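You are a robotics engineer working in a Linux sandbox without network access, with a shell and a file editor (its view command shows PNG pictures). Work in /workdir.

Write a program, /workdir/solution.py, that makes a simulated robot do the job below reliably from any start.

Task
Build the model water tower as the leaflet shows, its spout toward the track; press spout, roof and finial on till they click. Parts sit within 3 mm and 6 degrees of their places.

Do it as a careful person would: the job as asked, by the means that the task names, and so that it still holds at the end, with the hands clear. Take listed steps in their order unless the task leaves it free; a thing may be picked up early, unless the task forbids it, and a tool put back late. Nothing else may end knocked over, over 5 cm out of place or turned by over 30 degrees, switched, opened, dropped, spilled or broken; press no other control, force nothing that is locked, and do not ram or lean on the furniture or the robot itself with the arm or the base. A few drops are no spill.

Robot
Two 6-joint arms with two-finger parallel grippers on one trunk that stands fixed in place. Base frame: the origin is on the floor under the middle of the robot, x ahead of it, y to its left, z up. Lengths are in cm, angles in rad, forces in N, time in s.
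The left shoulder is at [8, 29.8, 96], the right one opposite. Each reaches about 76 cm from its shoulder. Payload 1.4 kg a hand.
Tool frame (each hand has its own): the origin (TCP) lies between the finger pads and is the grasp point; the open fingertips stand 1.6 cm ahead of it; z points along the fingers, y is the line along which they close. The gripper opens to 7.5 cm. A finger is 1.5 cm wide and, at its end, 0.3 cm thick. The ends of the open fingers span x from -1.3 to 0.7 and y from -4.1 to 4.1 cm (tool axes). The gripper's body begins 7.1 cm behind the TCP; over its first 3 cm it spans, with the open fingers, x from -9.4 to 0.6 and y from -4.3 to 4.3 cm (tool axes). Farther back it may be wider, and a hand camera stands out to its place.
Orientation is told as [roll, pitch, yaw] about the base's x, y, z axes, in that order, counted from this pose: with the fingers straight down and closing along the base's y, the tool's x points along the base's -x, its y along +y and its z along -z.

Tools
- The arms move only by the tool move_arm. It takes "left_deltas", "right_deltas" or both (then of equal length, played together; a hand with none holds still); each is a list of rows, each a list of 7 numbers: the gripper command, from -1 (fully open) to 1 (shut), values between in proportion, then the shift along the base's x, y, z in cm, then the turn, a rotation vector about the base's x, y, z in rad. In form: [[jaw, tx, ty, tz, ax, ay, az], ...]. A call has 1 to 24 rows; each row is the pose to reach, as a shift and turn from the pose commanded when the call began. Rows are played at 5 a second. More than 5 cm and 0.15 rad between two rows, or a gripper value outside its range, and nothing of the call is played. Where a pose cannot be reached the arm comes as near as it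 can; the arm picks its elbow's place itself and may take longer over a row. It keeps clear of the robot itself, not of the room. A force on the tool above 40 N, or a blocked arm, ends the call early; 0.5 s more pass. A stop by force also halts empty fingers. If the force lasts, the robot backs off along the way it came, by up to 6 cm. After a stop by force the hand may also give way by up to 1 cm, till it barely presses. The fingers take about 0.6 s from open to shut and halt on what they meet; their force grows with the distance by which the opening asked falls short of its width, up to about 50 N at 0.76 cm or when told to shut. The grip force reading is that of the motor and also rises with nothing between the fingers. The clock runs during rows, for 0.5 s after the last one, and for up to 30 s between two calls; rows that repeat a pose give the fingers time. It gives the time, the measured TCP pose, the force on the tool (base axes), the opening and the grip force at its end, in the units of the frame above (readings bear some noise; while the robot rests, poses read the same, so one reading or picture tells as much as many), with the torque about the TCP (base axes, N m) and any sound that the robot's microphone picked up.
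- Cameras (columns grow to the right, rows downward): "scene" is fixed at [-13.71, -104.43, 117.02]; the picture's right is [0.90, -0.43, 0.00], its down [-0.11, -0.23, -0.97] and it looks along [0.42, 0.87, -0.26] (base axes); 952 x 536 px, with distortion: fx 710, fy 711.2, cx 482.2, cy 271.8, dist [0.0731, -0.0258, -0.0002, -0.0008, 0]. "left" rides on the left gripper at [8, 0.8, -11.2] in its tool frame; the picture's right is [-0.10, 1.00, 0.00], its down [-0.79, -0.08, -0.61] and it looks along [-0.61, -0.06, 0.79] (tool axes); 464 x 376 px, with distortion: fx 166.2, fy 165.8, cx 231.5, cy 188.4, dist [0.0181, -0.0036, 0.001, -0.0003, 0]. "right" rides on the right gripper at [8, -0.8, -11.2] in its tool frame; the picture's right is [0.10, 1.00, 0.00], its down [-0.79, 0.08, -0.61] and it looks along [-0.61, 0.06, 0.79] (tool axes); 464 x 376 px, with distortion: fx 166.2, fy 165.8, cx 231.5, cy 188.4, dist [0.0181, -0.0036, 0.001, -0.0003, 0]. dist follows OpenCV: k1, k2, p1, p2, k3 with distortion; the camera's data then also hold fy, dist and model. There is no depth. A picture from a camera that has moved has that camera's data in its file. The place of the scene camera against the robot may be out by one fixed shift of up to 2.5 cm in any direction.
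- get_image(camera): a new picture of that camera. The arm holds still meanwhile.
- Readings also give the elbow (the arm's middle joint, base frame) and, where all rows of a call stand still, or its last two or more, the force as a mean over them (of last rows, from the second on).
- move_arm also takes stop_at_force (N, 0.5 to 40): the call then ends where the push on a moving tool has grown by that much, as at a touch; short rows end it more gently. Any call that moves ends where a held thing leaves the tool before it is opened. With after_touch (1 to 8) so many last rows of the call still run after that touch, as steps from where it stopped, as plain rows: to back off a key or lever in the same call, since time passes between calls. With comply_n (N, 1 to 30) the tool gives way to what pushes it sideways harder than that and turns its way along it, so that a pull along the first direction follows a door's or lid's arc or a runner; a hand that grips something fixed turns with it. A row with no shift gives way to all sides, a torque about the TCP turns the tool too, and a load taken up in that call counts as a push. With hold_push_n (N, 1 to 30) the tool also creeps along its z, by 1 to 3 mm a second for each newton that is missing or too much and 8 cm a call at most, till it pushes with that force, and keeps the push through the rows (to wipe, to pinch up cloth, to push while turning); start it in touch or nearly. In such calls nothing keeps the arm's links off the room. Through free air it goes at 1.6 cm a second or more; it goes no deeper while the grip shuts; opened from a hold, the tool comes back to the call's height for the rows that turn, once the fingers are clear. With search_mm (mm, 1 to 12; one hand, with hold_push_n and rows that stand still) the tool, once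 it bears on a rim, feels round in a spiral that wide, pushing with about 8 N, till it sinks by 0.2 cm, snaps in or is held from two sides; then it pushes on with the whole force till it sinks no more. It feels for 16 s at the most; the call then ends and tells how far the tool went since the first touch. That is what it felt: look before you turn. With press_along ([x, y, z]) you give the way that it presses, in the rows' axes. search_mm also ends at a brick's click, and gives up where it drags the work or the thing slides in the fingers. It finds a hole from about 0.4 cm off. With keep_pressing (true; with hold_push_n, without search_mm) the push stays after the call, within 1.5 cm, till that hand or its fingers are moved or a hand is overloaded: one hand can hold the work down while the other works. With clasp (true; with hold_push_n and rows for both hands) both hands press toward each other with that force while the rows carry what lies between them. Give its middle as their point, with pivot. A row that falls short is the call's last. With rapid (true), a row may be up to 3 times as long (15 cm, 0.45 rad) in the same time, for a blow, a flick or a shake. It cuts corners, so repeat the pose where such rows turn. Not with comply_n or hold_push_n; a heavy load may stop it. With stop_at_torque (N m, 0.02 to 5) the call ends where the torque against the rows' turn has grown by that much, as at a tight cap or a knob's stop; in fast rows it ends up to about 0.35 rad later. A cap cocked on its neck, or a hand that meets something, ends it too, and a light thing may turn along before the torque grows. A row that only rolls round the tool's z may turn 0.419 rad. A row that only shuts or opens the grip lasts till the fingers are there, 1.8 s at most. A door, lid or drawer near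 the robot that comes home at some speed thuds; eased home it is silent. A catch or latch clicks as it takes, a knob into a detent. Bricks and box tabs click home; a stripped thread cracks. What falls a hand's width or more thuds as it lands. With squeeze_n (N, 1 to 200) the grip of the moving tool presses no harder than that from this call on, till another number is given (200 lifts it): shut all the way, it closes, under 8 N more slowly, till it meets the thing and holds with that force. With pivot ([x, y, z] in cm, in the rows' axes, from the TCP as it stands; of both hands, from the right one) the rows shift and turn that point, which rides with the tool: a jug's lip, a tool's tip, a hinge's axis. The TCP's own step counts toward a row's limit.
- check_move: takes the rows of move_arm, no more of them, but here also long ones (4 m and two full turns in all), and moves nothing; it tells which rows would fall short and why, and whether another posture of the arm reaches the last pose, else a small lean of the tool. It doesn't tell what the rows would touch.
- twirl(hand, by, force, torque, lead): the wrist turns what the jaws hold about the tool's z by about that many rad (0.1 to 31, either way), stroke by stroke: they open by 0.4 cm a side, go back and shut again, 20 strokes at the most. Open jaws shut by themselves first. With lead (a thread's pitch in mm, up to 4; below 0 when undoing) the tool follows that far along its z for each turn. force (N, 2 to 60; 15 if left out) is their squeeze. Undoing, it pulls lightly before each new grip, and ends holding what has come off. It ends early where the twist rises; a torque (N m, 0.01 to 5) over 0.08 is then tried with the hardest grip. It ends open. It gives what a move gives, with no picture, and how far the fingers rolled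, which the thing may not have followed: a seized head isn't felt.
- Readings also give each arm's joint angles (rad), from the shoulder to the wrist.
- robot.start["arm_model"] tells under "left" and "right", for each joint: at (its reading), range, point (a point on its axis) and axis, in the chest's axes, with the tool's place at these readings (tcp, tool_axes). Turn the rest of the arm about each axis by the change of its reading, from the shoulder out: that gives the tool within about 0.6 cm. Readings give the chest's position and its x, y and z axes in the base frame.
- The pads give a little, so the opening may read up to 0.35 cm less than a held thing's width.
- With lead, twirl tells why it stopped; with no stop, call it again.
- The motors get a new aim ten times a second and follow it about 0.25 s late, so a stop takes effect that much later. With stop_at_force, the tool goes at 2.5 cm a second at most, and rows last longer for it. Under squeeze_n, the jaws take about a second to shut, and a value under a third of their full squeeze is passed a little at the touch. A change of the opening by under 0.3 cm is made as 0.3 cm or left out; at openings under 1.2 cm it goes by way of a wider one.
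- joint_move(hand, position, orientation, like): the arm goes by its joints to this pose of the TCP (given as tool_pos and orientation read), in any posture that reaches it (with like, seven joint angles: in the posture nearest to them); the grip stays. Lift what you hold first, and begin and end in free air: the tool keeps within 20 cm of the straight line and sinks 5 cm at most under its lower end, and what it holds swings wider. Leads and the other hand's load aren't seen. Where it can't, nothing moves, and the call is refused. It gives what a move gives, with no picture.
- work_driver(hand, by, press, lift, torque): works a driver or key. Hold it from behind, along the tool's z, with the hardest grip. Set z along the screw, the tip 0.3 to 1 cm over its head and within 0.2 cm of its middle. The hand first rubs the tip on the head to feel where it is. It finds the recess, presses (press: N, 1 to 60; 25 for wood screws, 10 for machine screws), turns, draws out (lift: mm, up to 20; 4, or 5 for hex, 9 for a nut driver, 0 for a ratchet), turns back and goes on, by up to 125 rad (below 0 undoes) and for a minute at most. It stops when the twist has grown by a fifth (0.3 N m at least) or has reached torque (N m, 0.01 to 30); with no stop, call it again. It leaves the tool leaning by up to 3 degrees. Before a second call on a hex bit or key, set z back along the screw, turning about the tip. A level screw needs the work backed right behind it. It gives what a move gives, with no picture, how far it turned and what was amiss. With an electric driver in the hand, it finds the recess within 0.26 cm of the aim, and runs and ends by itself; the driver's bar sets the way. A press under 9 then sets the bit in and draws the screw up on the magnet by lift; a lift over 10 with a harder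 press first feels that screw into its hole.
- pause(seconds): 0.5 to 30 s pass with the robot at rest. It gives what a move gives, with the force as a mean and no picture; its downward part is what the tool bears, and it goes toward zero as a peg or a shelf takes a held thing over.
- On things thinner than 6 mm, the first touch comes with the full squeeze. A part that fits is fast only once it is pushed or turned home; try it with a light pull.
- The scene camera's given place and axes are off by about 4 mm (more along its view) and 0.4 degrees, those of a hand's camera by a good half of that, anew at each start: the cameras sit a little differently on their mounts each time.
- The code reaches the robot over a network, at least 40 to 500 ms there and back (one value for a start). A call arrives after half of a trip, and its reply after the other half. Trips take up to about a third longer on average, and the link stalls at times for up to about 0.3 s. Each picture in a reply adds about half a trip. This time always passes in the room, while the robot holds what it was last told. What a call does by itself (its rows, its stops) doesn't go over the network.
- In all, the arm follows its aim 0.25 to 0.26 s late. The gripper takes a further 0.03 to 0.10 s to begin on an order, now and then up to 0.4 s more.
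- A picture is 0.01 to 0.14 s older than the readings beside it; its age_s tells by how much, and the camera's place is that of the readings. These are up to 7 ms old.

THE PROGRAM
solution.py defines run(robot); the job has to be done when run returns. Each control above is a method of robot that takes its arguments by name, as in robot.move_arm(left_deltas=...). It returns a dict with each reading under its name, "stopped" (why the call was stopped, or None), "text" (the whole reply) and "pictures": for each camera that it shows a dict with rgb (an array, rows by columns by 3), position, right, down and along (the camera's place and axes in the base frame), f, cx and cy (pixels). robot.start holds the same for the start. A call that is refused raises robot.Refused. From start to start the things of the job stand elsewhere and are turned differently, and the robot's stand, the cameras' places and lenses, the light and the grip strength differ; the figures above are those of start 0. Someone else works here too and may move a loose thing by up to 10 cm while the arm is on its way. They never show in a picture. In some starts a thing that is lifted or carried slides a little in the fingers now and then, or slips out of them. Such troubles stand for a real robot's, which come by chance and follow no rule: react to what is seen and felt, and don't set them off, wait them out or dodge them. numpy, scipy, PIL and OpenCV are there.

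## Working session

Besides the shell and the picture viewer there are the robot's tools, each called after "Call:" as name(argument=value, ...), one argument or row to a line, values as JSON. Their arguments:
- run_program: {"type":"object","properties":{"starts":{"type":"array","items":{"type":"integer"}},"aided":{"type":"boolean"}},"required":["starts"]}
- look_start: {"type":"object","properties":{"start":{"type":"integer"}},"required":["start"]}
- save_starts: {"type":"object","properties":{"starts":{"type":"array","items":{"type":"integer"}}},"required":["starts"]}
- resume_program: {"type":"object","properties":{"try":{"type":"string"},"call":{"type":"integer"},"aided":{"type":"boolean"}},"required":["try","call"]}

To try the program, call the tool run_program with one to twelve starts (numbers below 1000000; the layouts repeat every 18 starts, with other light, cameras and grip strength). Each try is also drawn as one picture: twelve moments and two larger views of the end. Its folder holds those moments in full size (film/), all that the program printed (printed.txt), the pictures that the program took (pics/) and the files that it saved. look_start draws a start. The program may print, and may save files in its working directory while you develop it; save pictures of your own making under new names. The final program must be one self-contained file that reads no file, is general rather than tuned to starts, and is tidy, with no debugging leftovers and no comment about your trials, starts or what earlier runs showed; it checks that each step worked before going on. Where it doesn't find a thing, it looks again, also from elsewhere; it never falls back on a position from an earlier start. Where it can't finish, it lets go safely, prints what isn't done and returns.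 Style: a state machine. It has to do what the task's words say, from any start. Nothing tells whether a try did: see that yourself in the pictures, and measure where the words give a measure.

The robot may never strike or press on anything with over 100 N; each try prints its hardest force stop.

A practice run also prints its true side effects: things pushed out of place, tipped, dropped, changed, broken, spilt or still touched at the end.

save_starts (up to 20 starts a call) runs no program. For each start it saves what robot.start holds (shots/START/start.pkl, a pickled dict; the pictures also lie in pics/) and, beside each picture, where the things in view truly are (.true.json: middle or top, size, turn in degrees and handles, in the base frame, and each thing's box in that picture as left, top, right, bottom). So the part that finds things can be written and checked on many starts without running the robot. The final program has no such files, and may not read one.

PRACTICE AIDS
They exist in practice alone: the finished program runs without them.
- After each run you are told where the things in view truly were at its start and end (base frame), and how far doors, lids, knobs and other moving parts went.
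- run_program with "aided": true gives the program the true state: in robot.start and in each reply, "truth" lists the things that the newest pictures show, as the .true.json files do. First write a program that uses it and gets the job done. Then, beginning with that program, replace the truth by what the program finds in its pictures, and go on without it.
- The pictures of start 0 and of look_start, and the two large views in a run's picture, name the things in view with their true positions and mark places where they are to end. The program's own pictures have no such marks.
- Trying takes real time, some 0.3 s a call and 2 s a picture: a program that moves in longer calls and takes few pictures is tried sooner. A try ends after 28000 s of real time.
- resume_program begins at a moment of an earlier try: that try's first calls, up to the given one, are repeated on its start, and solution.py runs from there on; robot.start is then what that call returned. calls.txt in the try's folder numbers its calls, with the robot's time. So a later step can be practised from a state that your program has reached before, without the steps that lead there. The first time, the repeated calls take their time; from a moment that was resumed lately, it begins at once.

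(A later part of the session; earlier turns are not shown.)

View /workdir/m.png

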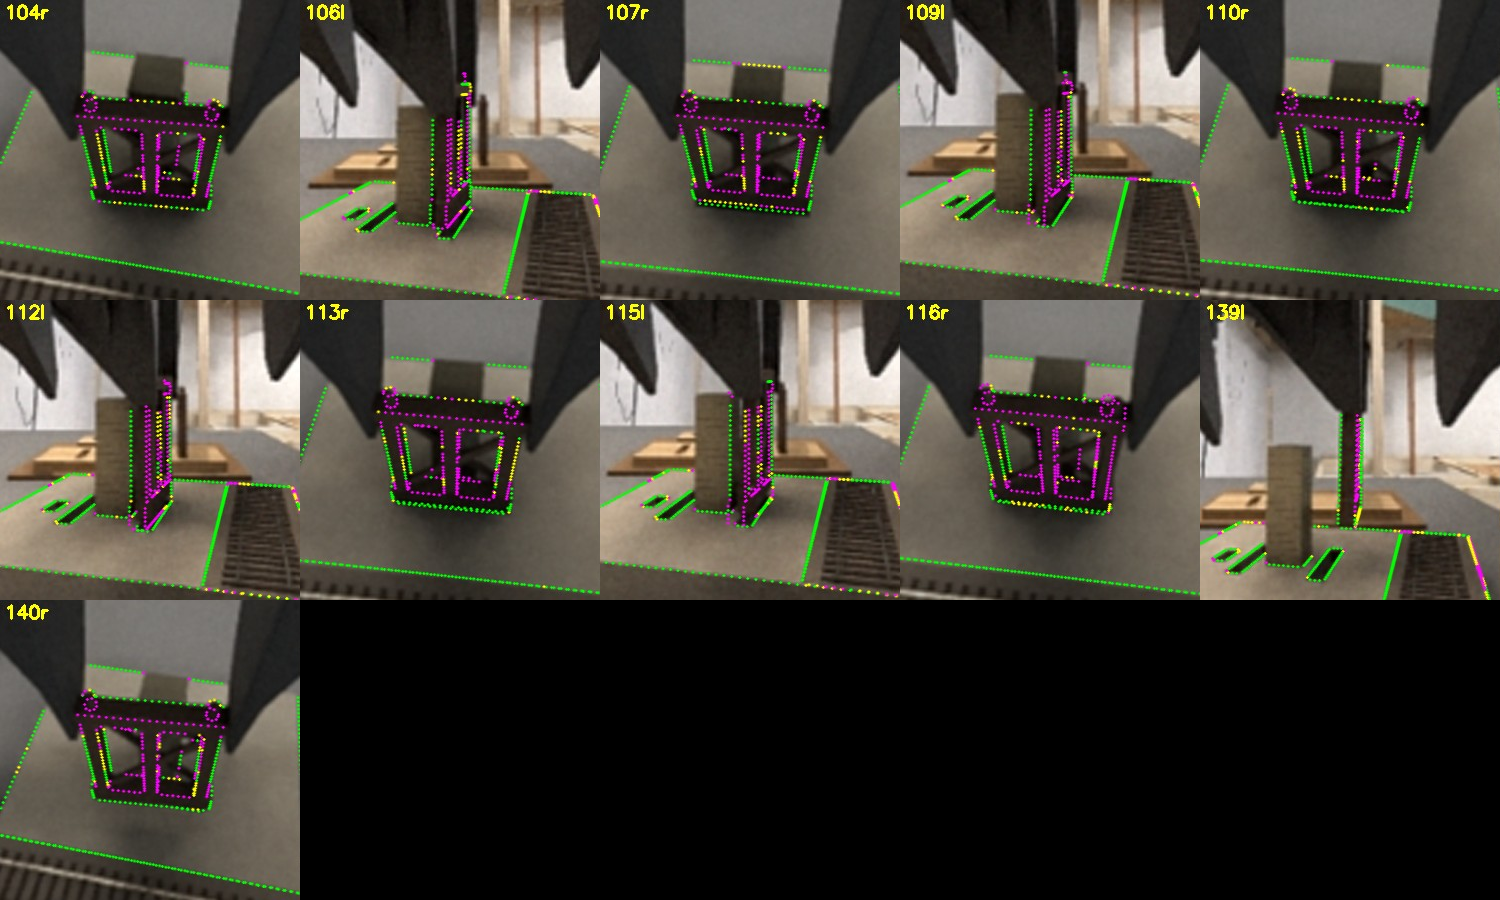

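```bash
cd /workdir; ls; wc -l src/*; ls runs | tail -20
```

```text
dev
m.png
m1.png
m2.png
m3.png
m_casing.png
m_finial.png
m_roof.png
m_spout.png
pics
runs
shots
solution.py
src
src_bak1
src_bak2
start0
tmp
tt.py
      0 src/__pycache__
    192 src/a_geom.py
    177 src/b_shape.py
    222 src/c_view.py
    197 src/d_parts.py
    343 src/e_world.py
    257 src/f_move.py
    214 src/g_grasp.py
    285 src/h_find.py
      7 src/head.txt
    293 src/i_hands.py
    236 src/k_job.py
   2423 total
017_start5
017_start6
017_start7
017_start8
018_start10
018_start11
018_start12
018_start13
018_start14
018_start15
018_start16
018_start17
018_start9
019_start0
019_start2
020_start0
020_start13
020_start2
020_start7
021_start13wc: src/__pycache__: Is a directory
```

```bash
cd /workdir; cat src/head.txt src/a_geom.py src/b_shape.py
```

```text
"""Builds the model water tower with two arms, guided by the cameras on the hands.

The readings of the arms are some millimetres off, far more than the joints of the kit allow. So the program keeps
shape models of all parts, fits their edges to each picture, and feeds the fits to one Kalman filter that estimates
the poses of the parts together with the errors of both arms. A state machine (Builder, at the end) goes through
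the leaflet's steps: find the part, plan the grips, take it, fit it, press it home, check it, recover if need be.
"""
import math

import cv2
import numpy as np

# ----------------------------------------------------------------------------
# Rigid motions (4 x 4 matrices, cm and rad)
# ----------------------------------------------------------------------------
X, Y, Z = np.eye(3)
HAND_DOWN = np.diag([-1.0, 1.0, -1.0])


def unit(v):
    v = np.asarray(v, float)
    return v / np.maximum(np.linalg.norm(v, axis=-1, keepdims=True), 1e-12)


def norm(v):
    return float(np.linalg.norm(v))


def wrap(a):
    return (a + np.pi) % (2 * np.pi) - np.pi


def rot(v):
    return cv2.Rodrigues(np.asarray(v, float))[0]


def rotvec(R):
    w = 0.5 * np.array([R[2, 1] - R[1, 2], R[0, 2] - R[2, 0], R[1, 0] - R[0, 1]])
    s, c = norm(w), 0.5 * (R[0, 0] + R[1, 1] + R[2, 2] - 1)
    if s > 1e-4:
        return w * (math.atan2(s, c) / s)
    return w if c > 0 else cv2.Rodrigues(np.array(R))[0].ravel()


def pose(R=None, p=(0, 0, 0)):
    T = np.eye(4)
    if R is not None:
        T[:3, :3] = R
    T[:3, 3] = p
    return T


def inv(T):
    return pose(T[:3, :3].T, -T[:3, :3].T @ T[:3, 3])


def apply(T, pts):
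    return np.asarray(pts, float) @ T[:3, :3].T + T[:3, 3]


def shifted(T, d):
    return pose(T[:3, :3], T[:3, 3] + d)


def nudged(T, d):
    """T shifted by d[:3] and turned about its own origin by d[3:], both in the parent's axes."""
    return pose(rot(d[3:6]) @ T[:3, :3], T[:3, 3] + d[:3])


def gap(A, B):
    """The nudge that takes A to B."""
    return np.r_[B[:3, 3] - A[:3, 3], rotvec(B[:3, :3] @ A[:3, :3].T)]


def carry(r):
    """The matrix that turns a nudge about some point into the same nudge about that point plus r."""
    A = np.eye(6)
    A[:3, 3:] = [[0, r[2], -r[1]], [-r[2], 0, r[0]], [r[1], -r[0], 0]]
    return A


def turned(R):
    """The matrix that carries a nudge from the axes R into their parent's."""
    return np.kron(np.eye(2), R)


def spread(shift, turn):
    """The covariance of a nudge with these standard deviations (one number, or one for each axis)."""
    return np.diag(np.r_[np.broadcast_to(shift, 3), np.broadcast_to(turn, 3)] ** 2.0)


def between(A, B, s):
    return nudged(A, s * gap(A, B))


def yaw_of(T):
    return math.atan2(T[1, 0], T[0, 0])


def angle(a, b):
    return math.acos(float(np.clip(unit(a) @ unit(b), -1, 1)))


def turn_onto(a, b):
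    """The shortest rotation that takes direction a to direction b."""
    axis = np.cross(unit(a), unit(b))
    if norm(axis) < 1e-9:
        axis = np.cross(a, X if abs(unit(a)[0]) < 0.9 else Y)
    return rot(unit(axis) * angle(a, b))


def tool_axes(closing, fingers):
    y, z = unit(closing), unit(fingers)
    return np.column_stack([np.cross(y, z), y, z])


def from_rpy(rpy):
    return rot(Z * rpy[2]) @ rot(Y * rpy[1]) @ rot(X * rpy[0]) @ HAND_DOWN


def to_rpy(R):
    M = R @ HAND_DOWN
    return [math.atan2(M[2, 1], M[2, 2]), -math.asin(float(np.clip(M[2, 0], -1, 1))),
            math.atan2(M[1, 0], M[0, 0])]


# ----------------------------------------------------------------------------
# Arm kinematics: base turn, three parallel pitch joints, wrist yaw, wrist roll
# ----------------------------------------------------------------------------
REAL_JOINTS = [0, 1, 3, 4, 5, 6]


class Kinematics:
    def __init__(self, model, chest):
        self.at = np.array(model["at"])[REAL_JOINTS]
        self.limits = np.array(model["range"])[REAL_JOINTS]
        self.points = apply(chest, np.array(model["point"])[REAL_JOINTS])
        self.axes = unit(np.array(model["axis"])[REAL_JOINTS] @ chest[:3, :3].T)
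        u, _, vt = np.linalg.svd(np.array(model["tool_axes"]).T)
        self.tool = chest @ pose(u @ vt, model["tcp"])
        p, a = self.points, self.axes
        wrist = p[5] + a[5] * ((p[4] - p[5]) @ a[5])
        self.wrist_in_tool = apply(inv(self.tool), wrist)
        out = unit(np.cross(a[1], Z))
        self.azimuth = math.atan2(out[1], out[0])
        flat = [np.array([(v - p[0]) @ out, v[2]]) for v in (p[1], p[2], p[3], wrist)]
        self.shoulder = flat[0]
        self.lengths = [norm(flat[i + 1] - flat[i]) for i in range(3)]
        self.slopes = [math.atan2(*(flat[i + 1] - flat[i])[::-1]) for i in range(3)]
        self.turn_sense = np.sign(a[0, 2])
        hand = unit(wrist - p[3])
        self.yaw_sense = np.sign(a[4] @ np.cross(hand, a[1]))
        along = a[5] * np.sign(a[5] @ self.tool[:3, 2])
        self.roll_sense = np.sign(a[5] @ along)
        self.yaw_at = math.asin(along @ a[1])
        across = self.tool[:3, :3].T @ np.cross(hand, a[1])
        self.roll_at = math.atan2(across[1], across[0])

    def chain(self, q):
        """The joints' points and axes, and the tool's pose, at the joint angles q."""
        T = np.eye(4)
        points, axes = np.zeros((6, 3)), np.zeros((6, 3))
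        for i in range(6):
            points[i], axes[i] = apply(T, self.points[i]), T[:3, :3] @ self.axes[i]
            R = rot(self.axes[i] * (q[i] - self.at[i]))
            T = T @ pose(R, self.points[i] - R @ self.points[i])
        return points, axes, T @ self.tool

    def forward(self, q):
        return self.chain(q)[2]

    def inverse(self, T):
        """The joint angles for the tool pose (or poses) T with the elbow up; NaN beyond reach."""
        R = T[..., :3, :3]
        w, along = R @ self.wrist_in_tool + T[..., :3, 3], R[..., 2]
        dx, dy = w[..., 0] - self.points[0, 0], w[..., 1] - self.points[0, 1]
        azimuth = np.arctan2(dy, dx)
        ca, sa = np.cos(azimuth), np.sin(azimuth)
        slope = np.arctan2(along[..., 2], along[..., 0] * ca + along[..., 1] * sa)
        slope = slope - 2 * np.pi * (slope > np.pi / 2)
        cs, ss = np.cos(slope), np.sin(slope)
        a, b, c = self.lengths
        r, h = np.hypot(dx, dy) - c * cs - self.shoulder[0], w[..., 2] - c * ss - self.shoulder[1]
        d = np.hypot(r, h)
        d = np.where((abs(a - b) + 5 < d) & (d < a + b), d, np.nan)
        upper = np.arctan2(h, r) + np.arccos((a * a + d * d - b * b) / (2 * a * d))
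        fore = upper - np.arccos((d * d - a * a - b * b) / (2 * a * b))
        pitch = [self.slopes[0] - upper, self.slopes[1] - fore, self.slopes[2] - slope]
        across = np.einsum("...i,...ij->...j", np.stack([-ss * ca, -ss * sa, cs], -1), R)
        yaw = np.arcsin(np.clip(along[..., 1] * ca - along[..., 0] * sa, -1, 1))
        roll = np.arctan2(across[..., 1], across[..., 0])
        return wrap(self.at + np.stack([self.turn_sense * (azimuth - self.azimuth), pitch[0], pitch[1] - pitch[0],
                                        pitch[2] - pitch[1], self.yaw_sense * (yaw - self.yaw_at),
                                        -self.roll_sense * (roll - self.roll_at)], -1))

    def slack(self, q):
        """How far (rad) the joints keep from their limits and from a stretched elbow or a folded wrist."""
        room = np.minimum(q - self.limits[:, 0], self.limits[:, 1] - q)
        return np.nan_to_num((room - [0, 0, 0.25, 0, 0.2, 0]).min(-1), nan=-1.0)
from a_geom import *
from scipy.spatial import ConvexHull

# ----------------------------------------------------------------------------
# Shapes: unions of convex solids, with the edges that a camera can see
# ----------------------------------------------------------------------------
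SIDES = 16


def ring(r, z, n=SIDES):
    a = np.arange(n) * 2 * np.pi / n
    return np.column_stack([r * np.cos(a), r * np.sin(a), np.full(n, float(z))])


def corners(lo, hi):
    return np.array([[x, y, z] for x in (lo[0], hi[0]) for y in (lo[1], hi[1]) for z in (lo[2], hi[2])], float)


class Shape:
    def __init__(self, step):
        self.step = step
        self.faces, self.colours, self.hulls, self.flanks = [], [], [], []
        self.points, self.tangents, self.weights = [np.zeros((0, 3))], [np.zeros((0, 3))], [np.zeros(0)]

    def line(self, a, b, weight=1.0):
        n = max(1, round(norm(b - a) / self.step))
        margin = min(0.1, 0.12 / norm(b - a))
        s = margin + (1 - 2 * margin) * (np.arange(n) + 0.5) / n
        self.points.append(a + np.outer(s, b - a))
        self.tangents.append(np.tile(unit(b - a), (n, 1)))
        self.weights.append(np.full(n, weight))

    def circle(self, r, z, T, weight=1.0):
        p = ring(r, z, max(8, round(2 * np.pi * r / self.step)))
        self.points.append(apply(T, p))
        self.tangents.append(unit(np.cross(Z, p)) @ T[:3, :3].T)
        self.weights.append(np.full(len(p), weight))

    def solid(self, vertices, colour, weight=1.0):
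        hull = ConvexHull(vertices)
        planes = hull.equations
        self.faces.append(planes[np.unique(planes.round(3) + 0.0, axis=0, return_index=True)[1]])
        self.colours.append(colour)
        self.hulls.append(np.asarray(vertices, float)[hull.vertices])
        for i, others in enumerate(hull.neighbors if weight else []):
            for j in others[others > i]:
                if planes[i, :3] @ planes[j, :3] < 0.95:
                    self.line(*hull.points[np.intersect1d(hull.simplices[i], hull.simplices[j])], weight)
        return self

    def box(self, x, y, z, colour, weight=1.0):
        """A box; each span is a pair, or a width about zero."""
        spans = [s if np.ndim(s) else (-s / 2, s / 2) for s in (x, y, z)]
        return self.solid(corners(*zip(*spans)), colour, weight)

    def lathe(self, profile, colour, T=np.eye(4), weight=1.0, rims=True):
        """A convex body of revolution about T's z axis from (radius, height) pairs."""
        self.solid(apply(T, np.vstack([ring(r, z) for r, z in profile])), colour, 0)
        if weight:
            self.flanks += [(T, a, b, weight) for a, b in zip(profile, profile[1:])]
            for r, z in profile:
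                if rims and r > 0.15:
                    self.circle(r, z, T, weight)
        return self

    def rod(self, a, b, r, colour, weight=1.0):
        a, b = np.array(a, float), np.array(b, float)
        return self.lathe([(r, 0), (r, norm(b - a))], colour, pose(turn_onto(Z, b - a), a), weight, False)

    def patch(self, outline, colour, weight=1.0):
        """A level area of another colour: a print, or the dark mouth of a pocket."""
        outline = np.array(outline, float)
        self.solid(np.vstack([outline + 0.004 * Z, outline - 0.02 * Z]), colour, 0)
        for a, b in zip(outline, np.roll(outline, 1, axis=0)):
            self.line(a, b, weight)
        return self

    def pocket(self, x, y, z, wide, long, colour, weight=1.0):
        return self.patch([[x + i * wide / 2, y + j * long / 2, z] for i, j in ((-1, -1), (1, -1), (1, 1), (-1, 1))],
                          colour, weight)

    def bore(self, x, y, z, r, colour, weight=1.0):
        T = pose(None, [x, y, z])
        self.solid(apply(T, np.vstack([ring(r, -0.004), ring(r, 0.004)])), colour, 0)
        self.circle(r, 0, T, weight)
        return self

    def done(self):
        self.points, self.tangents = np.vstack(self.points), np.vstack(self.tangents)
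        self.weights = np.concatenate(self.weights)
        self.planes = np.vstack(self.faces)
        self.owner = np.repeat(np.arange(len(self.faces)), [len(f) for f in self.faces])
        self.first = np.searchsorted(self.owner, np.arange(len(self.faces)))
        self.colours = np.array(self.colours, float)
        self.vertices = np.vstack(self.hulls)
        self.low, self.high = self.vertices.min(0), self.vertices.max(0)
        self.centre = (self.low + self.high) / 2
        self.radius = float(np.linalg.norm(self.vertices - self.centre, axis=1).max())
        return self

    def skin(self, spacing):
        """Points spread over the surface about that far apart, the corners among them."""
        points = [self.vertices]
        for vertices in self.hulls:
            for a, b, c in vertices[ConvexHull(vertices).simplices]:
                n = math.ceil(2 * max(norm(b - a), norm(c - a), norm(c - b)) / spacing)
                i, j = np.nonzero(np.add.outer(np.arange(n + 1), np.arange(n + 1)) <= n)
                points.append(a + np.outer(i / n, b - a) + np.outer(j / n, c - a))
        points = np.vstack(points)
        points = points[self.distance(np.eye(4), points) > -0.03]
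        return points[np.unique(np.floor(points / spacing), axis=0, return_index=True)[1]]

    def speckle(self, count):
        """About that many points on the outer surface, each with its normal (as long as its area) and colour."""
        rng, hulls = np.random.default_rng(0), [ConvexHull(vertices) for vertices in self.hulls]
        shares, rows = np.sqrt([hull.area for hull in hulls]), []
        for hull, colour, share in zip(hulls, self.colours, shares / shares.sum()):
            a, b, c = hull.points[hull.simplices].transpose(1, 0, 2)
            areas, n = np.linalg.norm(np.cross(b - a, c - a), axis=1), 4 + round(count * share)
            face = np.searchsorted(np.cumsum(areas) / areas.sum(), (np.arange(8 * n) + 0.5) / (8 * n))
            u, v = np.sort(rng.random((2, 8 * n, 1)), 0)
            points, normals = u * a[face] + (v - u) * b[face] + (1 - v) * c[face], hull.equations[face, :3]
            outer = np.flatnonzero(self.distance(np.eye(4), points + 0.002 * normals) > 0)
            marks, far = np.hstack([points, 0.3 * normals])[outer], np.full(len(outer), np.inf)
            for _ in range(math.ceil(len(outer) / 8)):
                i = far.argmax()
                far = np.minimum(far, np.linalg.norm(marks - marks[i], axis=1))
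                rows.append(np.r_[points[outer[i]], normals[outer[i]] * hull.area / n, colour])
        return np.hsplit(np.array(rows), 3)

    def outline(self, eye):
        """Edge points, their tangents and weights, with the flanks of round solids as seen from eye."""
        points, tangents, weights = [self.points], [self.tangents], [self.weights]
        for T, (r0, z0), (r1, z1), weight in self.flanks:
            e = (eye - T[:3, 3]) @ T[:3, :3]
            c = (r0 + (r1 - r0) * (e[2] - z0) / (z1 - z0)) / max(math.hypot(e[0], e[1]), 1e-6)
            if abs(c) < 0.97:
                n = max(1, round(math.hypot(z1 - z0, r1 - r0) / self.step))
                for side in (-1, 1):
                    phi = math.atan2(e[1], e[0]) + side * math.acos(c)
                    a, b = (apply(T, [r * math.cos(phi), r * math.sin(phi), z]) for r, z in ((r0, z0), (r1, z1)))
                    points.append(a + np.outer((np.arange(n) + 0.5) / n, b - a))
                    tangents.append(np.tile(unit(b - a), (n, 1)))
                    weights.append(np.full(n, weight))
        return np.vstack(points), np.vstack(tangents), np.concatenate(weights)

    def cast(self, T, eye, rays, grow=0.0):
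        """Where unit rays from eye first meet the shape at the pose T: distance, colour and normal."""
        depth, colour, normal = np.full(len(rays), np.inf), np.zeros((len(rays), 3)), np.zeros((len(rays), 3))
        to = apply(T, self.centre) - eye
        ahead, reach = rays @ to, self.radius + 2 * grow
        near = np.flatnonzero((to @ to - ahead ** 2 < reach ** 2) & (ahead > -reach))
        if len(near):
            normals = self.planes[:, :3] @ T[:3, :3].T
            height = normals @ (eye - T[:3, 3]) + self.planes[:, 3] - grow
            slope = (normals @ rays[near].T).astype(np.float32)
            slope[np.abs(slope) < 1e-7] = 1e-7
            t = -height[:, None].astype(np.float32) / slope
            enter = np.where(slope < 0, t, -np.inf)
            t_in = np.maximum.reduceat(enter, self.first)
            t_out = np.minimum.reduceat(np.where(slope > 0, t, np.inf), self.first)
            t_in[(t_in > t_out) | (t_in < 0)] = np.inf
            which = t_in.argmin(0)
            depth[near], colour[near] = t_in.min(0), self.colours[which]
            normal[near] = normals[np.where(self.owner[:, None] == which, enter, -np.inf).argmax(0)]
        return depth, colour, normal

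    def distance(self, T, points):
        """A lower bound of each point's distance from the shape at the pose T; below zero inside."""
        local = (points - T[:3, 3]) @ T[:3, :3]
        d = np.linalg.norm(np.maximum(np.maximum(self.low - local, local - self.high), 0), axis=1)
        near = np.flatnonzero(d < 2 + 0.3 * self.radius)
        if len(near):
            height = self.planes[:, :3] @ local[near].T + self.planes[:, 3:]
            inner = np.maximum.reduceat(height, self.first).min(0)
            d[near] = np.where(d[near] > 0, np.maximum(d[near], inner), inner)
        return d
```

```bash
cd /workdir; cat src/c_view.py src/d_parts.py
```

```text
from b_shape import *

# ----------------------------------------------------------------------------
# Pictures, and the fit of a shape's edges to them
# ----------------------------------------------------------------------------
TABLE_Z = 72.0
TABLE_GREY = np.array([150.0, 150.0, 150.0])


def lookup(image, uv, how=cv2.INTER_LINEAR):
    flat = uv.reshape(-1, 2).astype(np.float32)
    grid = np.pad(flat, ((0, -len(flat) % 256 or 256), (0, 0))).reshape(-1, 256, 2)
    out = cv2.remap(image, grid, None, how, borderMode=cv2.BORDER_REPLICATE)
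    return out.reshape((-1,) + image.shape[2:])[:len(flat)].reshape(uv.shape[:-1] + image.shape[2:])


class View:
    """One picture with its lens. T is the camera's pose; its axes are right, down and along."""

    def __init__(self, picture):
        self.rgb = np.asarray(picture["rgb"], np.float32)[..., :3]
        self.size = np.array(self.rgb.shape[1::-1])
        self.focal = np.array([picture["f"], picture.get("fy", picture["f"])], float)
        self.middle = np.array([picture["cx"], picture["cy"]], float) - 0.45
        self.dist = np.array(picture.get("dist", np.zeros(5)), float)
        u, _, vt = np.linalg.svd(np.column_stack([picture[k] for k in ("right", "down", "along")]))
        self.T = pose(u @ vt, picture["position"])
        self.smooth = cv2.GaussianBlur(self.rgb, (0, 0), 0.5)
        self.du = cv2.Scharr(self.smooth, -1, 1, 0) / 32
        self.dv = cv2.Scharr(self.smooth, -1, 0, 1) / 32
        self.grain = max(0.35, 1.1 * float(np.median(np.abs(self.du.mean(2)))))

    def bend(self, xy):
        k1, k2, p1, p2, k3 = self.dist
        x, y = xy[..., 0], xy[..., 1]
        r2 = np.minimum(x * x + y * y, 5.0)
        k = 1 + r2 * (k1 + r2 * (k2 + r2 * k3))
        return np.stack([x * k + 2 * p1 * x * y + p2 * (r2 + 2 * x * x),
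                         y * k + 2 * p2 * x * y + p1 * (r2 + 2 * y * y)], -1)

    def project(self, points):
        c = (points - self.T[:3, 3]) @ self.T[:3, :3]
        depth = np.maximum(c[..., 2:], 0.05)
        return self.bend(np.clip(c[..., :2] / depth, -9, 9)) * self.focal + self.middle

    def rays(self, uv):
        goal = (np.asarray(uv, float) - self.middle) / self.focal
        xy = goal.copy()
        for _ in range(4):
            xy += goal - self.bend(xy)
        return unit(np.concatenate([xy, np.ones(xy.shape[:-1] + (1,))], -1)) @ self.T[:3, :3].T

    def on_level(self, uv, z):
        rays = self.rays(uv)
        return self.T[:3, 3] + rays * ((z - self.T[2, 3]) / np.minimum(rays[..., 2:], -1e-3))

    def inside(self, uv, border=3):
        return ((uv > border) & (uv < self.size - 1 - border)).all(-1)

    def pixel_rates(self, points, normals):
        """How many pixels each point's picture moves along its 2-D normal for a shift of 1 cm."""
        uv = self.project(points)
        return np.stack([((self.project(points + 0.01 * a) - uv) * normals).sum(-1) for a in (X, Y, Z)], -1) / 0.01


def cast_scene(scene, eye, rays):
    """The first hit of each ray among (shape, pose) pairs, the table or the walls."""
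    down = rays[:, 2] < -0.25
    depth = np.where(down, (TABLE_Z - 0.6 - eye[2]) / np.minimum(rays[:, 2], -0.25), 500.0)
    colour = np.where(down[:, None], TABLE_GREY, np.nan)
    normal = np.tile(Z, (len(rays), 1))
    for shape, T in scene:
        d, c, n = shape.cast(T, eye, rays)
        first = d < depth
        depth[first], colour[first], normal[first] = d[first], c[first], n[first]
    return depth, colour, normal


def shaded(colour, normal):
    return colour * (0.5 + 0.5 * np.maximum(normal[:, 2:], -0.3))


class Edges:
    """The edges of a shape that a view should show, with the step in colour expected across each."""

    def __init__(self, view, shape, T, scene=(), blockers=()):
        eye = view.T[:3, 3]
        local, tangents, weights = shape.outline(apply(inv(T), eye))
        points = apply(T, local)
        uv = view.project(points)
        along = (view.project(points + 0.02 * tangents @ T[:3, :3].T) - uv) / 0.02
        reach = np.linalg.norm(points - eye, axis=1)
        spacing = np.linalg.norm(along, axis=1)
        keep = view.inside(uv) & (spacing > 0.2 * view.focal[0] / reach) & (reach > 2.5)
        rays = unit(points - eye)
        slack = 0.06 + 0.004 * reach
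        keep[keep] = shape.cast(T, eye, rays[keep])[0] > (reach - slack)[keep]
        self.possible = float((weights * np.minimum(1, spacing * shape.step / 2.5))[keep].sum())
        for other, at in scene:
            keep[keep] = other.cast(at, eye, rays[keep])[0] > (reach - slack - 0.1)[keep]
        for other, at, grow in blockers:
            keep[keep] = other.cast(at, eye, rays[keep], grow)[0] > (reach - slack - 1.6 * grow)[keep]
        normals = unit(along[keep] @ [[0, 1], [-1, 0]])
        everything = [(shape, T)] + list(scene) + [b[:2] for b in blockers]
        sides = np.vstack([uv[keep] + 0.7 * normals, uv[keep] - 0.7 * normals])
        depth, colour, facing = cast_scene(everything, eye, view.rays(sides))
        n = len(normals)
        lit = shaded(colour, facing)
        step, level = lit[:n] - lit[n:], (lit[:n] + lit[n:]).mean(1) / 2
        same = (colour[:n] == colour[n:]).all(1)
        crease = (facing[:n] * facing[n:]).sum(1) < 0.8
        real = ~same | crease | (np.abs(depth[:n] - depth[n:]) > 1.0)
        strength = np.nan_to_num(np.linalg.norm(step, axis=1) / (1.73 * level))
        self.sure = np.clip((strength - 0.2) / 0.25, 0, 1)[real] * np.where(same, 0.8, 1.0)[real]
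        self.step = unit(np.nan_to_num(step))[real]
        hue = np.nan_to_num(unit(colour[:n]) - unit(colour[n:]))[real]
        self.hue = unit(hue) * np.clip(np.linalg.norm(hue, axis=1, keepdims=True) / 0.12 - 0.3, 0, 1)
        self.local, self.uv, self.normals = local[keep][real], uv[keep][real], normals[real]
        faint = np.where(same, 0.4 * np.clip((level / 120) ** 2, 0.15, 1), 1.0)
        self.weights = ((weights * np.minimum(1, spacing * shape.step / 2.5))[keep] * faint)[real]
        self.view, self.shape = view, shape

    def response(self, uv):
        """How much the picture looks like each edge at the pixels uv (edge by candidate by 2), in grey levels."""
        view, n = self.view, self.normals[:, None]
        du, dv = lookup(view.du, uv, cv2.INTER_CUBIC), lookup(view.dv, uv, cv2.INTER_CUBIC)
        across = du * n[..., :1] + dv * n[..., 1:]
        askew = np.linalg.norm(dv * n[..., :1] - du * n[..., 1:], axis=-1)
        size = np.linalg.norm(across, axis=-1)
        signed = (across * self.step[:, None]).sum(-1)
        tone = unit(lookup(view.smooth, uv))
        tint = ((across - tone * (across * tone).sum(-1, keepdims=True)) * self.hue[:, None]).sum(-1)
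        sure = self.sure[:, None]
        value = sure * np.maximum(signed, 0.15 * size) + (1 - sure) * size + 1.5 * tint
        return np.maximum(value, 0) * size ** 2 / (size ** 2 + 2 * askew ** 2 + 1e-6) / 1.73

    def profiles(self, T, span):
        """Along each edge's normal: the offsets, the response there, and the offsets' rates for a nudge of T."""
        points = apply(T, self.local)
        uv = self.view.project(points)
        offsets = np.arange(-span, span + 0.01, 0.5)
        where = uv[:, None] + offsets[:, None] * self.normals[:, None]
        response = self.response(where) * self.view.inside(where, 1)
        rates = self.view.pixel_rates(points, self.normals)
        return offsets, response, np.hstack([rates, np.cross(points - T[:3, 3], rates)])

    def peaks(self, offsets, response):
        """The response's summits: their offsets (to a fraction of a pixel) and how clear each is (0 to 1)."""
        left, mid, right = response[:, :-2], response[:, 1:-1], response[:, 2:]
        top = (mid >= left) & (mid > right)
        fine = offsets[1:-1] + 0.25 * (left - right) / np.minimum(left + right - 2 * mid, -1e-6) * top
        clear = mid ** 2 / (mid ** 2 + (3.0 * self.view.grain + 1.0) ** 2)
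        return fine, top * clear * np.sqrt(mid / (response.max(1, keepdims=True) + 1e-6)) ** 0.5


def search_pose(edges, T, cov, rng, tries=1500):
    """The pose within the spread cov whose edges agree best with the picture, by sampling and narrowing."""
    root = np.linalg.cholesky(cov + 1e-12 * np.eye(6))
    rates = edges.profiles(T, 1)[2] @ root
    spread = float(np.percentile(np.linalg.norm(rates, axis=1), 80))
    if spread < 0.7:
        return T
    offsets, response, _ = edges.profiles(T, min(30, math.ceil(3 * spread + 2)))
    clear = edges.peaks(offsets, response)[1].astype(np.float32)
    pick = rng.permutation(len(clear))[:250]
    clear, rates, weights = clear[pick], rates[pick], edges.weights[pick] / edges.weights[pick].sum()
    rows, best = np.arange(len(pick))[:, None], rng.normal(size=(tries, 6)) * 1.2
    best[0] = 0
    width = max(0.7, spread / 4)
    while True:
        reach = int(4 * width) + 1
        kernel = np.exp(-0.5 * (np.arange(-reach, reach + 1) / (2 * width)) ** 2)
        padded = np.pad(clear, ((0, 0), (reach, reach)))
        table = np.max([k * padded[:, i:i + clear.shape[1]] for i, k in enumerate(kernel)], axis=0)
        table = np.pad(table - table.mean(1, keepdims=True), ((0, 0), (1, 1)))
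        step = np.linalg.cholesky(np.linalg.inv(np.eye(6) * 2 + (rates.T * weights) @ rates * 3 / width ** 2))
        for _ in range(3):
            index = np.clip(np.rint((rates @ best.T - offsets[0]) * 2).astype(int), 0, table.shape[1] - 1)
            score = weights @ table[rows, index] - 0.004 * (best ** 2).sum(1)
            elite = best[np.argsort(-score)[:tries // 12]]
            best = np.vstack([elite] + [elite + rng.normal(size=elite.shape) @ step.T for _ in range(7)])
        if width <= 0.7:
            return nudged(T, root @ best[0])
        width = max(0.7, width / 1.8)


class Fit:
    """A shape's pose fitted to one view, starting from the pose prior with the spread cov.

    info and pull give the picture's own evidence about a nudge d of T: 0.5 d' info d - pull' d is its cost.
    match is the share of the visible edges that were found, seen the share of the edges that nothing hides.
    """

    def __init__(self, view, shape, prior, cov, scene, blockers, rng, start=None):
        self.T, self.match, self.seen, self.count = prior if start is None else start, 0.0, 0.0, 0.0
        edges = Edges(view, shape, self.T, scene, blockers)
        if len(edges.uv) < 8:
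            return
        hold = np.linalg.inv(cov + 1e-12 * np.eye(6))
        near = cov if start is None else np.linalg.inv(hold + np.linalg.inv(spread(0.5, 0.04)))
        self.T = search_pose(edges, self.T, near, rng)
        for widths in ((1.5, 1.0), (0.8, 0.6, 0.5, 0.5)):
            if np.abs(view.project(apply(self.T, edges.local)) - edges.uv).max() > 0.7:
                edges = Edges(view, shape, self.T, scene, blockers)
            if len(edges.uv) < 8:
                return
            offsets, response, rates = edges.profiles(self.T, 4)
            fine, clear = edges.peaks(offsets, response)
            rows, d, away = np.arange(len(fine)), np.zeros(6), gap(prior, self.T)
            for width in np.repeat(widths, 2):
                trust = clear / (1 + ((fine - (rates @ d)[:, None]) / width) ** 2 / 2) ** 2
                chosen = trust.argmax(1)
                found, w = fine[rows, chosen], trust[rows, chosen] * edges.weights / 0.4 ** 2
                self.info = (rates.T * w) @ rates
                d = np.linalg.solve(self.info + hold, rates.T @ (w * found) - hold @ away)
            self.T, self.miss = nudged(self.T, d), found - rates @ d
        self.pull = rates.T @ (w * self.miss)
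        self.edges, self.trust = edges, trust[rows, chosen]
        self.count = float(edges.weights.sum())
        self.match = float(edges.weights @ self.trust) / self.count
        self.seen = self.count / max(edges.possible, 1e-6)
        self.surprise = float(gap(prior, self.T) @ hold @ gap(prior, self.T))
from c_view import *
from functools import lru_cache

# ----------------------------------------------------------------------------
# The kit. A part's frame has its origin under its middle and z up as it is built in;
# the footing's lies on its top under the tower, with the track toward -y.
# ----------------------------------------------------------------------------
CONCRETE, SHADOW, BALLAST = (207, 196, 178), (70, 65, 57), (125, 114, 100)
BOARD, PINE, BROWN = (170, 134, 96), (222, 188, 139), (116, 90, 73)
CREAM, DECK, RED, DARK_RED = (250, 236, 195), (164, 141, 114), (178, 84, 68), (51, 21, 17)
SLATE, WHITE, BLACK, STEEL = (119, 119, 122), (250, 243, 228), (80, 76, 74), (195, 188, 178)


def at(x=0.0, y=0.0, z=0.0, yaw=0.0):
    return pose(rot(Z * yaw), [x, y, z])


def footing_shape():
    s = Shape(0.3).box(15.0, (-9.8, 6.2), (-1.97, 0), CONCRETE)
    s.pocket(0, -7.62, 0, 14.9, 4.24, BALLAST, 0).line(np.array([-7.4, -5.5, 0]), np.array([7.4, -5.5, 0]))
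    for y, wide, long in ((-2.1, 5.26, 0.86), (2.1, 5.26, 0.86), (0, 2.06, 2.06), (3.7, 2.06, 0.86)):
        s.pocket(0, y, 0, wide, long, SHADOW)
    return s.done()


def trestle_rack_shape():
    s = Shape(0.6).box(19.0, 22.0, (0, 0.6), BOARD)
    return s.box((-8.5, -0.5), 18.0, (0.6, 1.6), PINE).box((3, 8), (3, 7), (0.6, 1.6), PINE).done()


def tank_rack_shape():
    s = Shape(0.6).box(19.0, 22.0, (0, 0.6), BOARD)
    for y in (-8.5, -3.0):
        s.box((-7.8, -3.2), (y - 0.3, y + 0.3), (0.6, 1.6), PINE)
    return s.lathe([(0.25, 0.6), (0.25, 1.5)], STEEL, at(1.9, -3.9), 0).done()


def leaflet_shape():
    sheet = [[x, y, z] for x in (-21, 21) for y, z in ((0, 0.15), (0.25, 0), (17.0, 26.5), (17.25, 26.35))]
    return Shape(1.0).solid(np.array(sheet), WHITE).done()


def casing_shape():
    return Shape(0.25).box(2.0, 2.0, (0, 6.9), CREAM).done()


def bent_shape():
    s = Shape(0.25).box(5.2, 0.8, (0, 1.25), BROWN).box(5.2, 0.8, (6.33, 6.93), BROWN)
    s.box(0.54, 0.8, (1.25, 6.33), BROWN)
    for side in (-1, 1):
        s.box((2.1 * side - 0.27, 2.1 * side + 0.27), 0.8, (1.25, 6.33), BROWN)
        s.lathe([(0.19, 6.93), (0.19, 7.55)], BROWN, at(2.0 * side))
        s.rod([2.1 * side, 0, 1.25], [-2.1 * side, 0, 6.4], 0.1, BROWN, 0)
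    return s.done()


def platform_shape():
    s = Shape(0.25).box(5.8, (-4.6, 3.1), (0, 0.78), DECK).lathe([(0.5, 0.78), (0.5, 1.5)], DECK)
    s.box(0.44, (-4.12, -3.68), (0.78, 1.65), BLACK)
    for x, y in ((-2, -2.1), (-2, 2.1), (2, -2.1), (2, 2.1)):
        s.bore(x, y, 0.78, 0.25, SHADOW)
    return s.done()


def spout_shape():
    s = Shape(0.2).box(1.15, 1.15, (0, 3.0), BLACK)
    s.rod([0, -0.5, 1.31], [0, -3.09, 2.95], 0.21, STEEL)
    return s.rod([0, -3.09, 2.95], [0, -3.5, 2.5], 0.21, STEEL).done()


def tank_shape():
    return Shape(0.25).lathe([(2.8, 0), (2.8, 4.96)], RED).bore(0, 0, 4.96, 2.49, DARK_RED).done()


def roof_shape():
    s = Shape(0.25).lathe([(2.4, 0), (2.4, 0.7)], SLATE).lathe([(2.95, 0.7), (2.95, 1.48), (0.35, 3.04)], SLATE)
    return s.lathe([(0.3, 3.04), (0.3, 3.5)], SLATE).done()


def finial_shape():
    s = Shape(0.15).lathe([(0.65, 0), (0.65, 1.22)], WHITE)
    return s.lathe([(0.23, 1.22), (0.44, 1.8), (0.05, 2.36)], WHITE, rims=False).done()


def ladder_shape():
    s = Shape(0.3).box(2.0, 0.8, (0, 1.0), WHITE)
    for side in (-1, 1):
        s.box((0.72 * side - 0.125, 0.72 * side + 0.125), 0.3, (1.0, 12.8), WHITE)
    return s.done()


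def resting_poses(shape, twins):
    """The poses in which a shape can lie on level ground with its middle over the origin,
    each with the tilt that it takes to tip it over; the steadiest first."""
    hull, middle = ConvexHull(shape.vertices), shape.skin(shape.radius / 10).mean(0)
    found = []
    for plane in hull.equations:
        down = plane[:3]
        if all(max(twin[:3, :3] @ down @ -T[2, :3] for twin in twins) < 0.985 for T, _ in found):
            R = turn_onto(down, -Z)
            points = (shape.vertices - middle) @ R.T
            height = -points[:, 2].min()
            foot = ConvexHull(points[points[:, 2] < 0.02 - height, :2])
            margin = math.atan2(-foot.equations[:, 2].max(), height)
            if margin > 0.04:
                found.append((pose(R, height * Z - R @ middle), margin))
    return sorted(found, key=lambda rest: -rest[1])


class Part:
    """A kind of thing: its shape, the turns about z that leave it the same, and where it can be pinched.

    A pinch is a point, the axis along which the fingers close, the width there and a cost.
    """

    def __init__(self, name, shape, folds=1, pinches=(), faces_robot=False):
        self.name, self.shape, self.pinches, self.faces_robot = name, shape, pinches, faces_robot
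        self.round = folds > 4
        self.twins = [at(yaw=2 * np.pi * i / folds) for i in range(folds)]
        self.skin = shape.skin(min(0.6, shape.radius / 4) if pinches else 5)
        self.rests = resting_poses(shape, self.twins) if pinches else [(at(z=-shape.low[2]), 1.0)]
        self.speckles = shape.speckle(120 if pinches else 500)

    def alike(self, A, B):
        """Whether it lies about the same way at both poses."""
        turn = min(norm(gap(A, B @ twin)[3:]) for twin in self.twins)
        return turn < 0.3 and norm(apply(A - B, self.shape.centre)) < 0.2 * self.shape.radius + 0.2


ROUND = 24
FOOTING = Part("footing", footing_shape())
TRESTLE_RACK = Part("trestle rack", trestle_rack_shape(), faces_robot=True)
TANK_RACK = Part("tank rack", tank_rack_shape(), faces_robot=True)
LEAFLET = Part("leaflet", leaflet_shape(), faces_robot=True)
CASING = Part("frost casing", casing_shape(), 4,
              [((0, 0, z), axis, 2.0, cost) for z, cost in ((5.7, 0), (3.9, 0.5)) for axis in (X, Y)])
BENT = Part("bent", bent_shape(), 2, [((0, 0, 6.6), X, 5.2, 0), ((0, 0, 6.45), Y, 0.8, 0.3), ((0, 0, 4.0), X, 4.74, 0.6)])
PLATFORM = Part("platform", platform_shape(), 1,
                [((0, y, 0.5), X, 5.8, cost) for y, cost in ((-0.6, 0), (0.9, 0.3), (-2.0, 0.3))]
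                + [((0, 0, 1.25), rot(Z * turn) @ X, 1.0, 1.0) for turn in np.arange(6) * np.pi / 6])
SPOUT = Part("spout", spout_shape(), 1, [((0, 0, 2.3), X, 1.15, 0), ((0, 0, 2.55), Y, 1.15, 0.3), ((0, 0, 1.5), Z, 3.0, 0.5)])
TANK = Part("tank", tank_shape(), ROUND, [((0, 0, 3.8), X, 5.6, 0), ((0, 0, 2.48), Z, 4.96, 2.0)])
ROOF = Part("roof", roof_shape(), ROUND, [((0, 0, 1.15), X, 5.9, 0)])
FINIAL = Part("finial", finial_shape(), ROUND,
              [((0, 0, 0.8), X, 1.3, 0), ((0, 0, 1.8), X, 0.88, 2.5), ((0, 0, 1.18), Z, 2.36, 2.5)])
LADDER = Part("ladder", ladder_shape(), 2, [((0, 0, z), X, 1.7, cost) for z, cost in ((12.2, 0), (9.0, 0.1), (5.0, 0.3))]
              + [((0.6, 0, z), Y, 0.3, 1.0) for z in (12.2, 9.5, 5.0)])

# ----------------------------------------------------------------------------
# The gripper, in the tool's frame
# ----------------------------------------------------------------------------
OPEN = 7.5
GRIPPER_GREY = (64, 64, 66)
FINGER_SECTIONS = [(1.51, -0.56, 0.0, 0.26), (-1.14, -2.78, 0.04, 0.735), (-2.85, -4.65, 0.15, 1.45),
                   (-4.6, -9.3, 0.3, 3.2), (-6.0, -9.3, 0.3, 3.2)]  # z, back x, inner y, outer y


def add_finger(shape, side, width):
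    cuts = [np.array([[x, side * (width / 2 + y), z] for y in (inner, outer) for x in (0.62, back)])
            for z, back, inner, outer in FINGER_SECTIONS]
    for a, b in zip(cuts, cuts[1:]):
        shape.solid(np.vstack([a, b]), GRIPPER_GREY, 0)
    for a, b in zip(cuts[:2], cuts[1:3]):
        shape.line(a[1], b[1])
        shape.line(a[2], b[2])
    shape.line(cuts[0][0], cuts[0][1])
    shape.line(cuts[0][0], cuts[0][2])
    return shape


def add_palm(shape):
    shape.box((-9.4, 0.7), 8.8, (-8.2, -4.7), GRIPPER_GREY, 0)
    return shape.lathe([(2.8, -20), (2.8, -8.2)], GRIPPER_GREY, at(-4.4), 0)


def add_camera(shape):
    return shape.box((-2, 8), 1.6, (-12.2, -11.2), GRIPPER_GREY, 0).box((7.6, 9.9), 3.2, (-12.9, -10.6), GRIPPER_GREY, 0)


@lru_cache(maxsize=200)
def hand_shape(width, camera=False):
    shape = add_palm(add_finger(add_finger(Shape(0.25), 1, width), -1, width))
    return (add_camera(shape) if camera else shape).done()


def hand_skin():
    """Points on the shut gripper, the side (-1, 0, 1) that each moves to as it opens, and a radius for each."""
    finger = add_finger(Shape(1), 1, 0).done()
    fine, coarse = finger.skin(0.45), finger.skin(1.5)
    one = np.vstack([fine[fine[:, 2] > -1.5], coarse[coarse[:, 2] <= -1.5]])
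    palm = add_camera(add_palm(Shape(1))).done().skin(2.2)
    points = np.vstack([one, one * [1, -1, 1], palm])
    sides = np.repeat([1, -1, 0], [len(one), len(one), len(palm)])
    return points, sides, np.interp(-points[:, 2], [-1.5, 1.5, 5, 10], [0.05, 0.1, 0.4, 0.6])


HAND_POINTS, HAND_SIDES, HAND_RADII = hand_skin()
```

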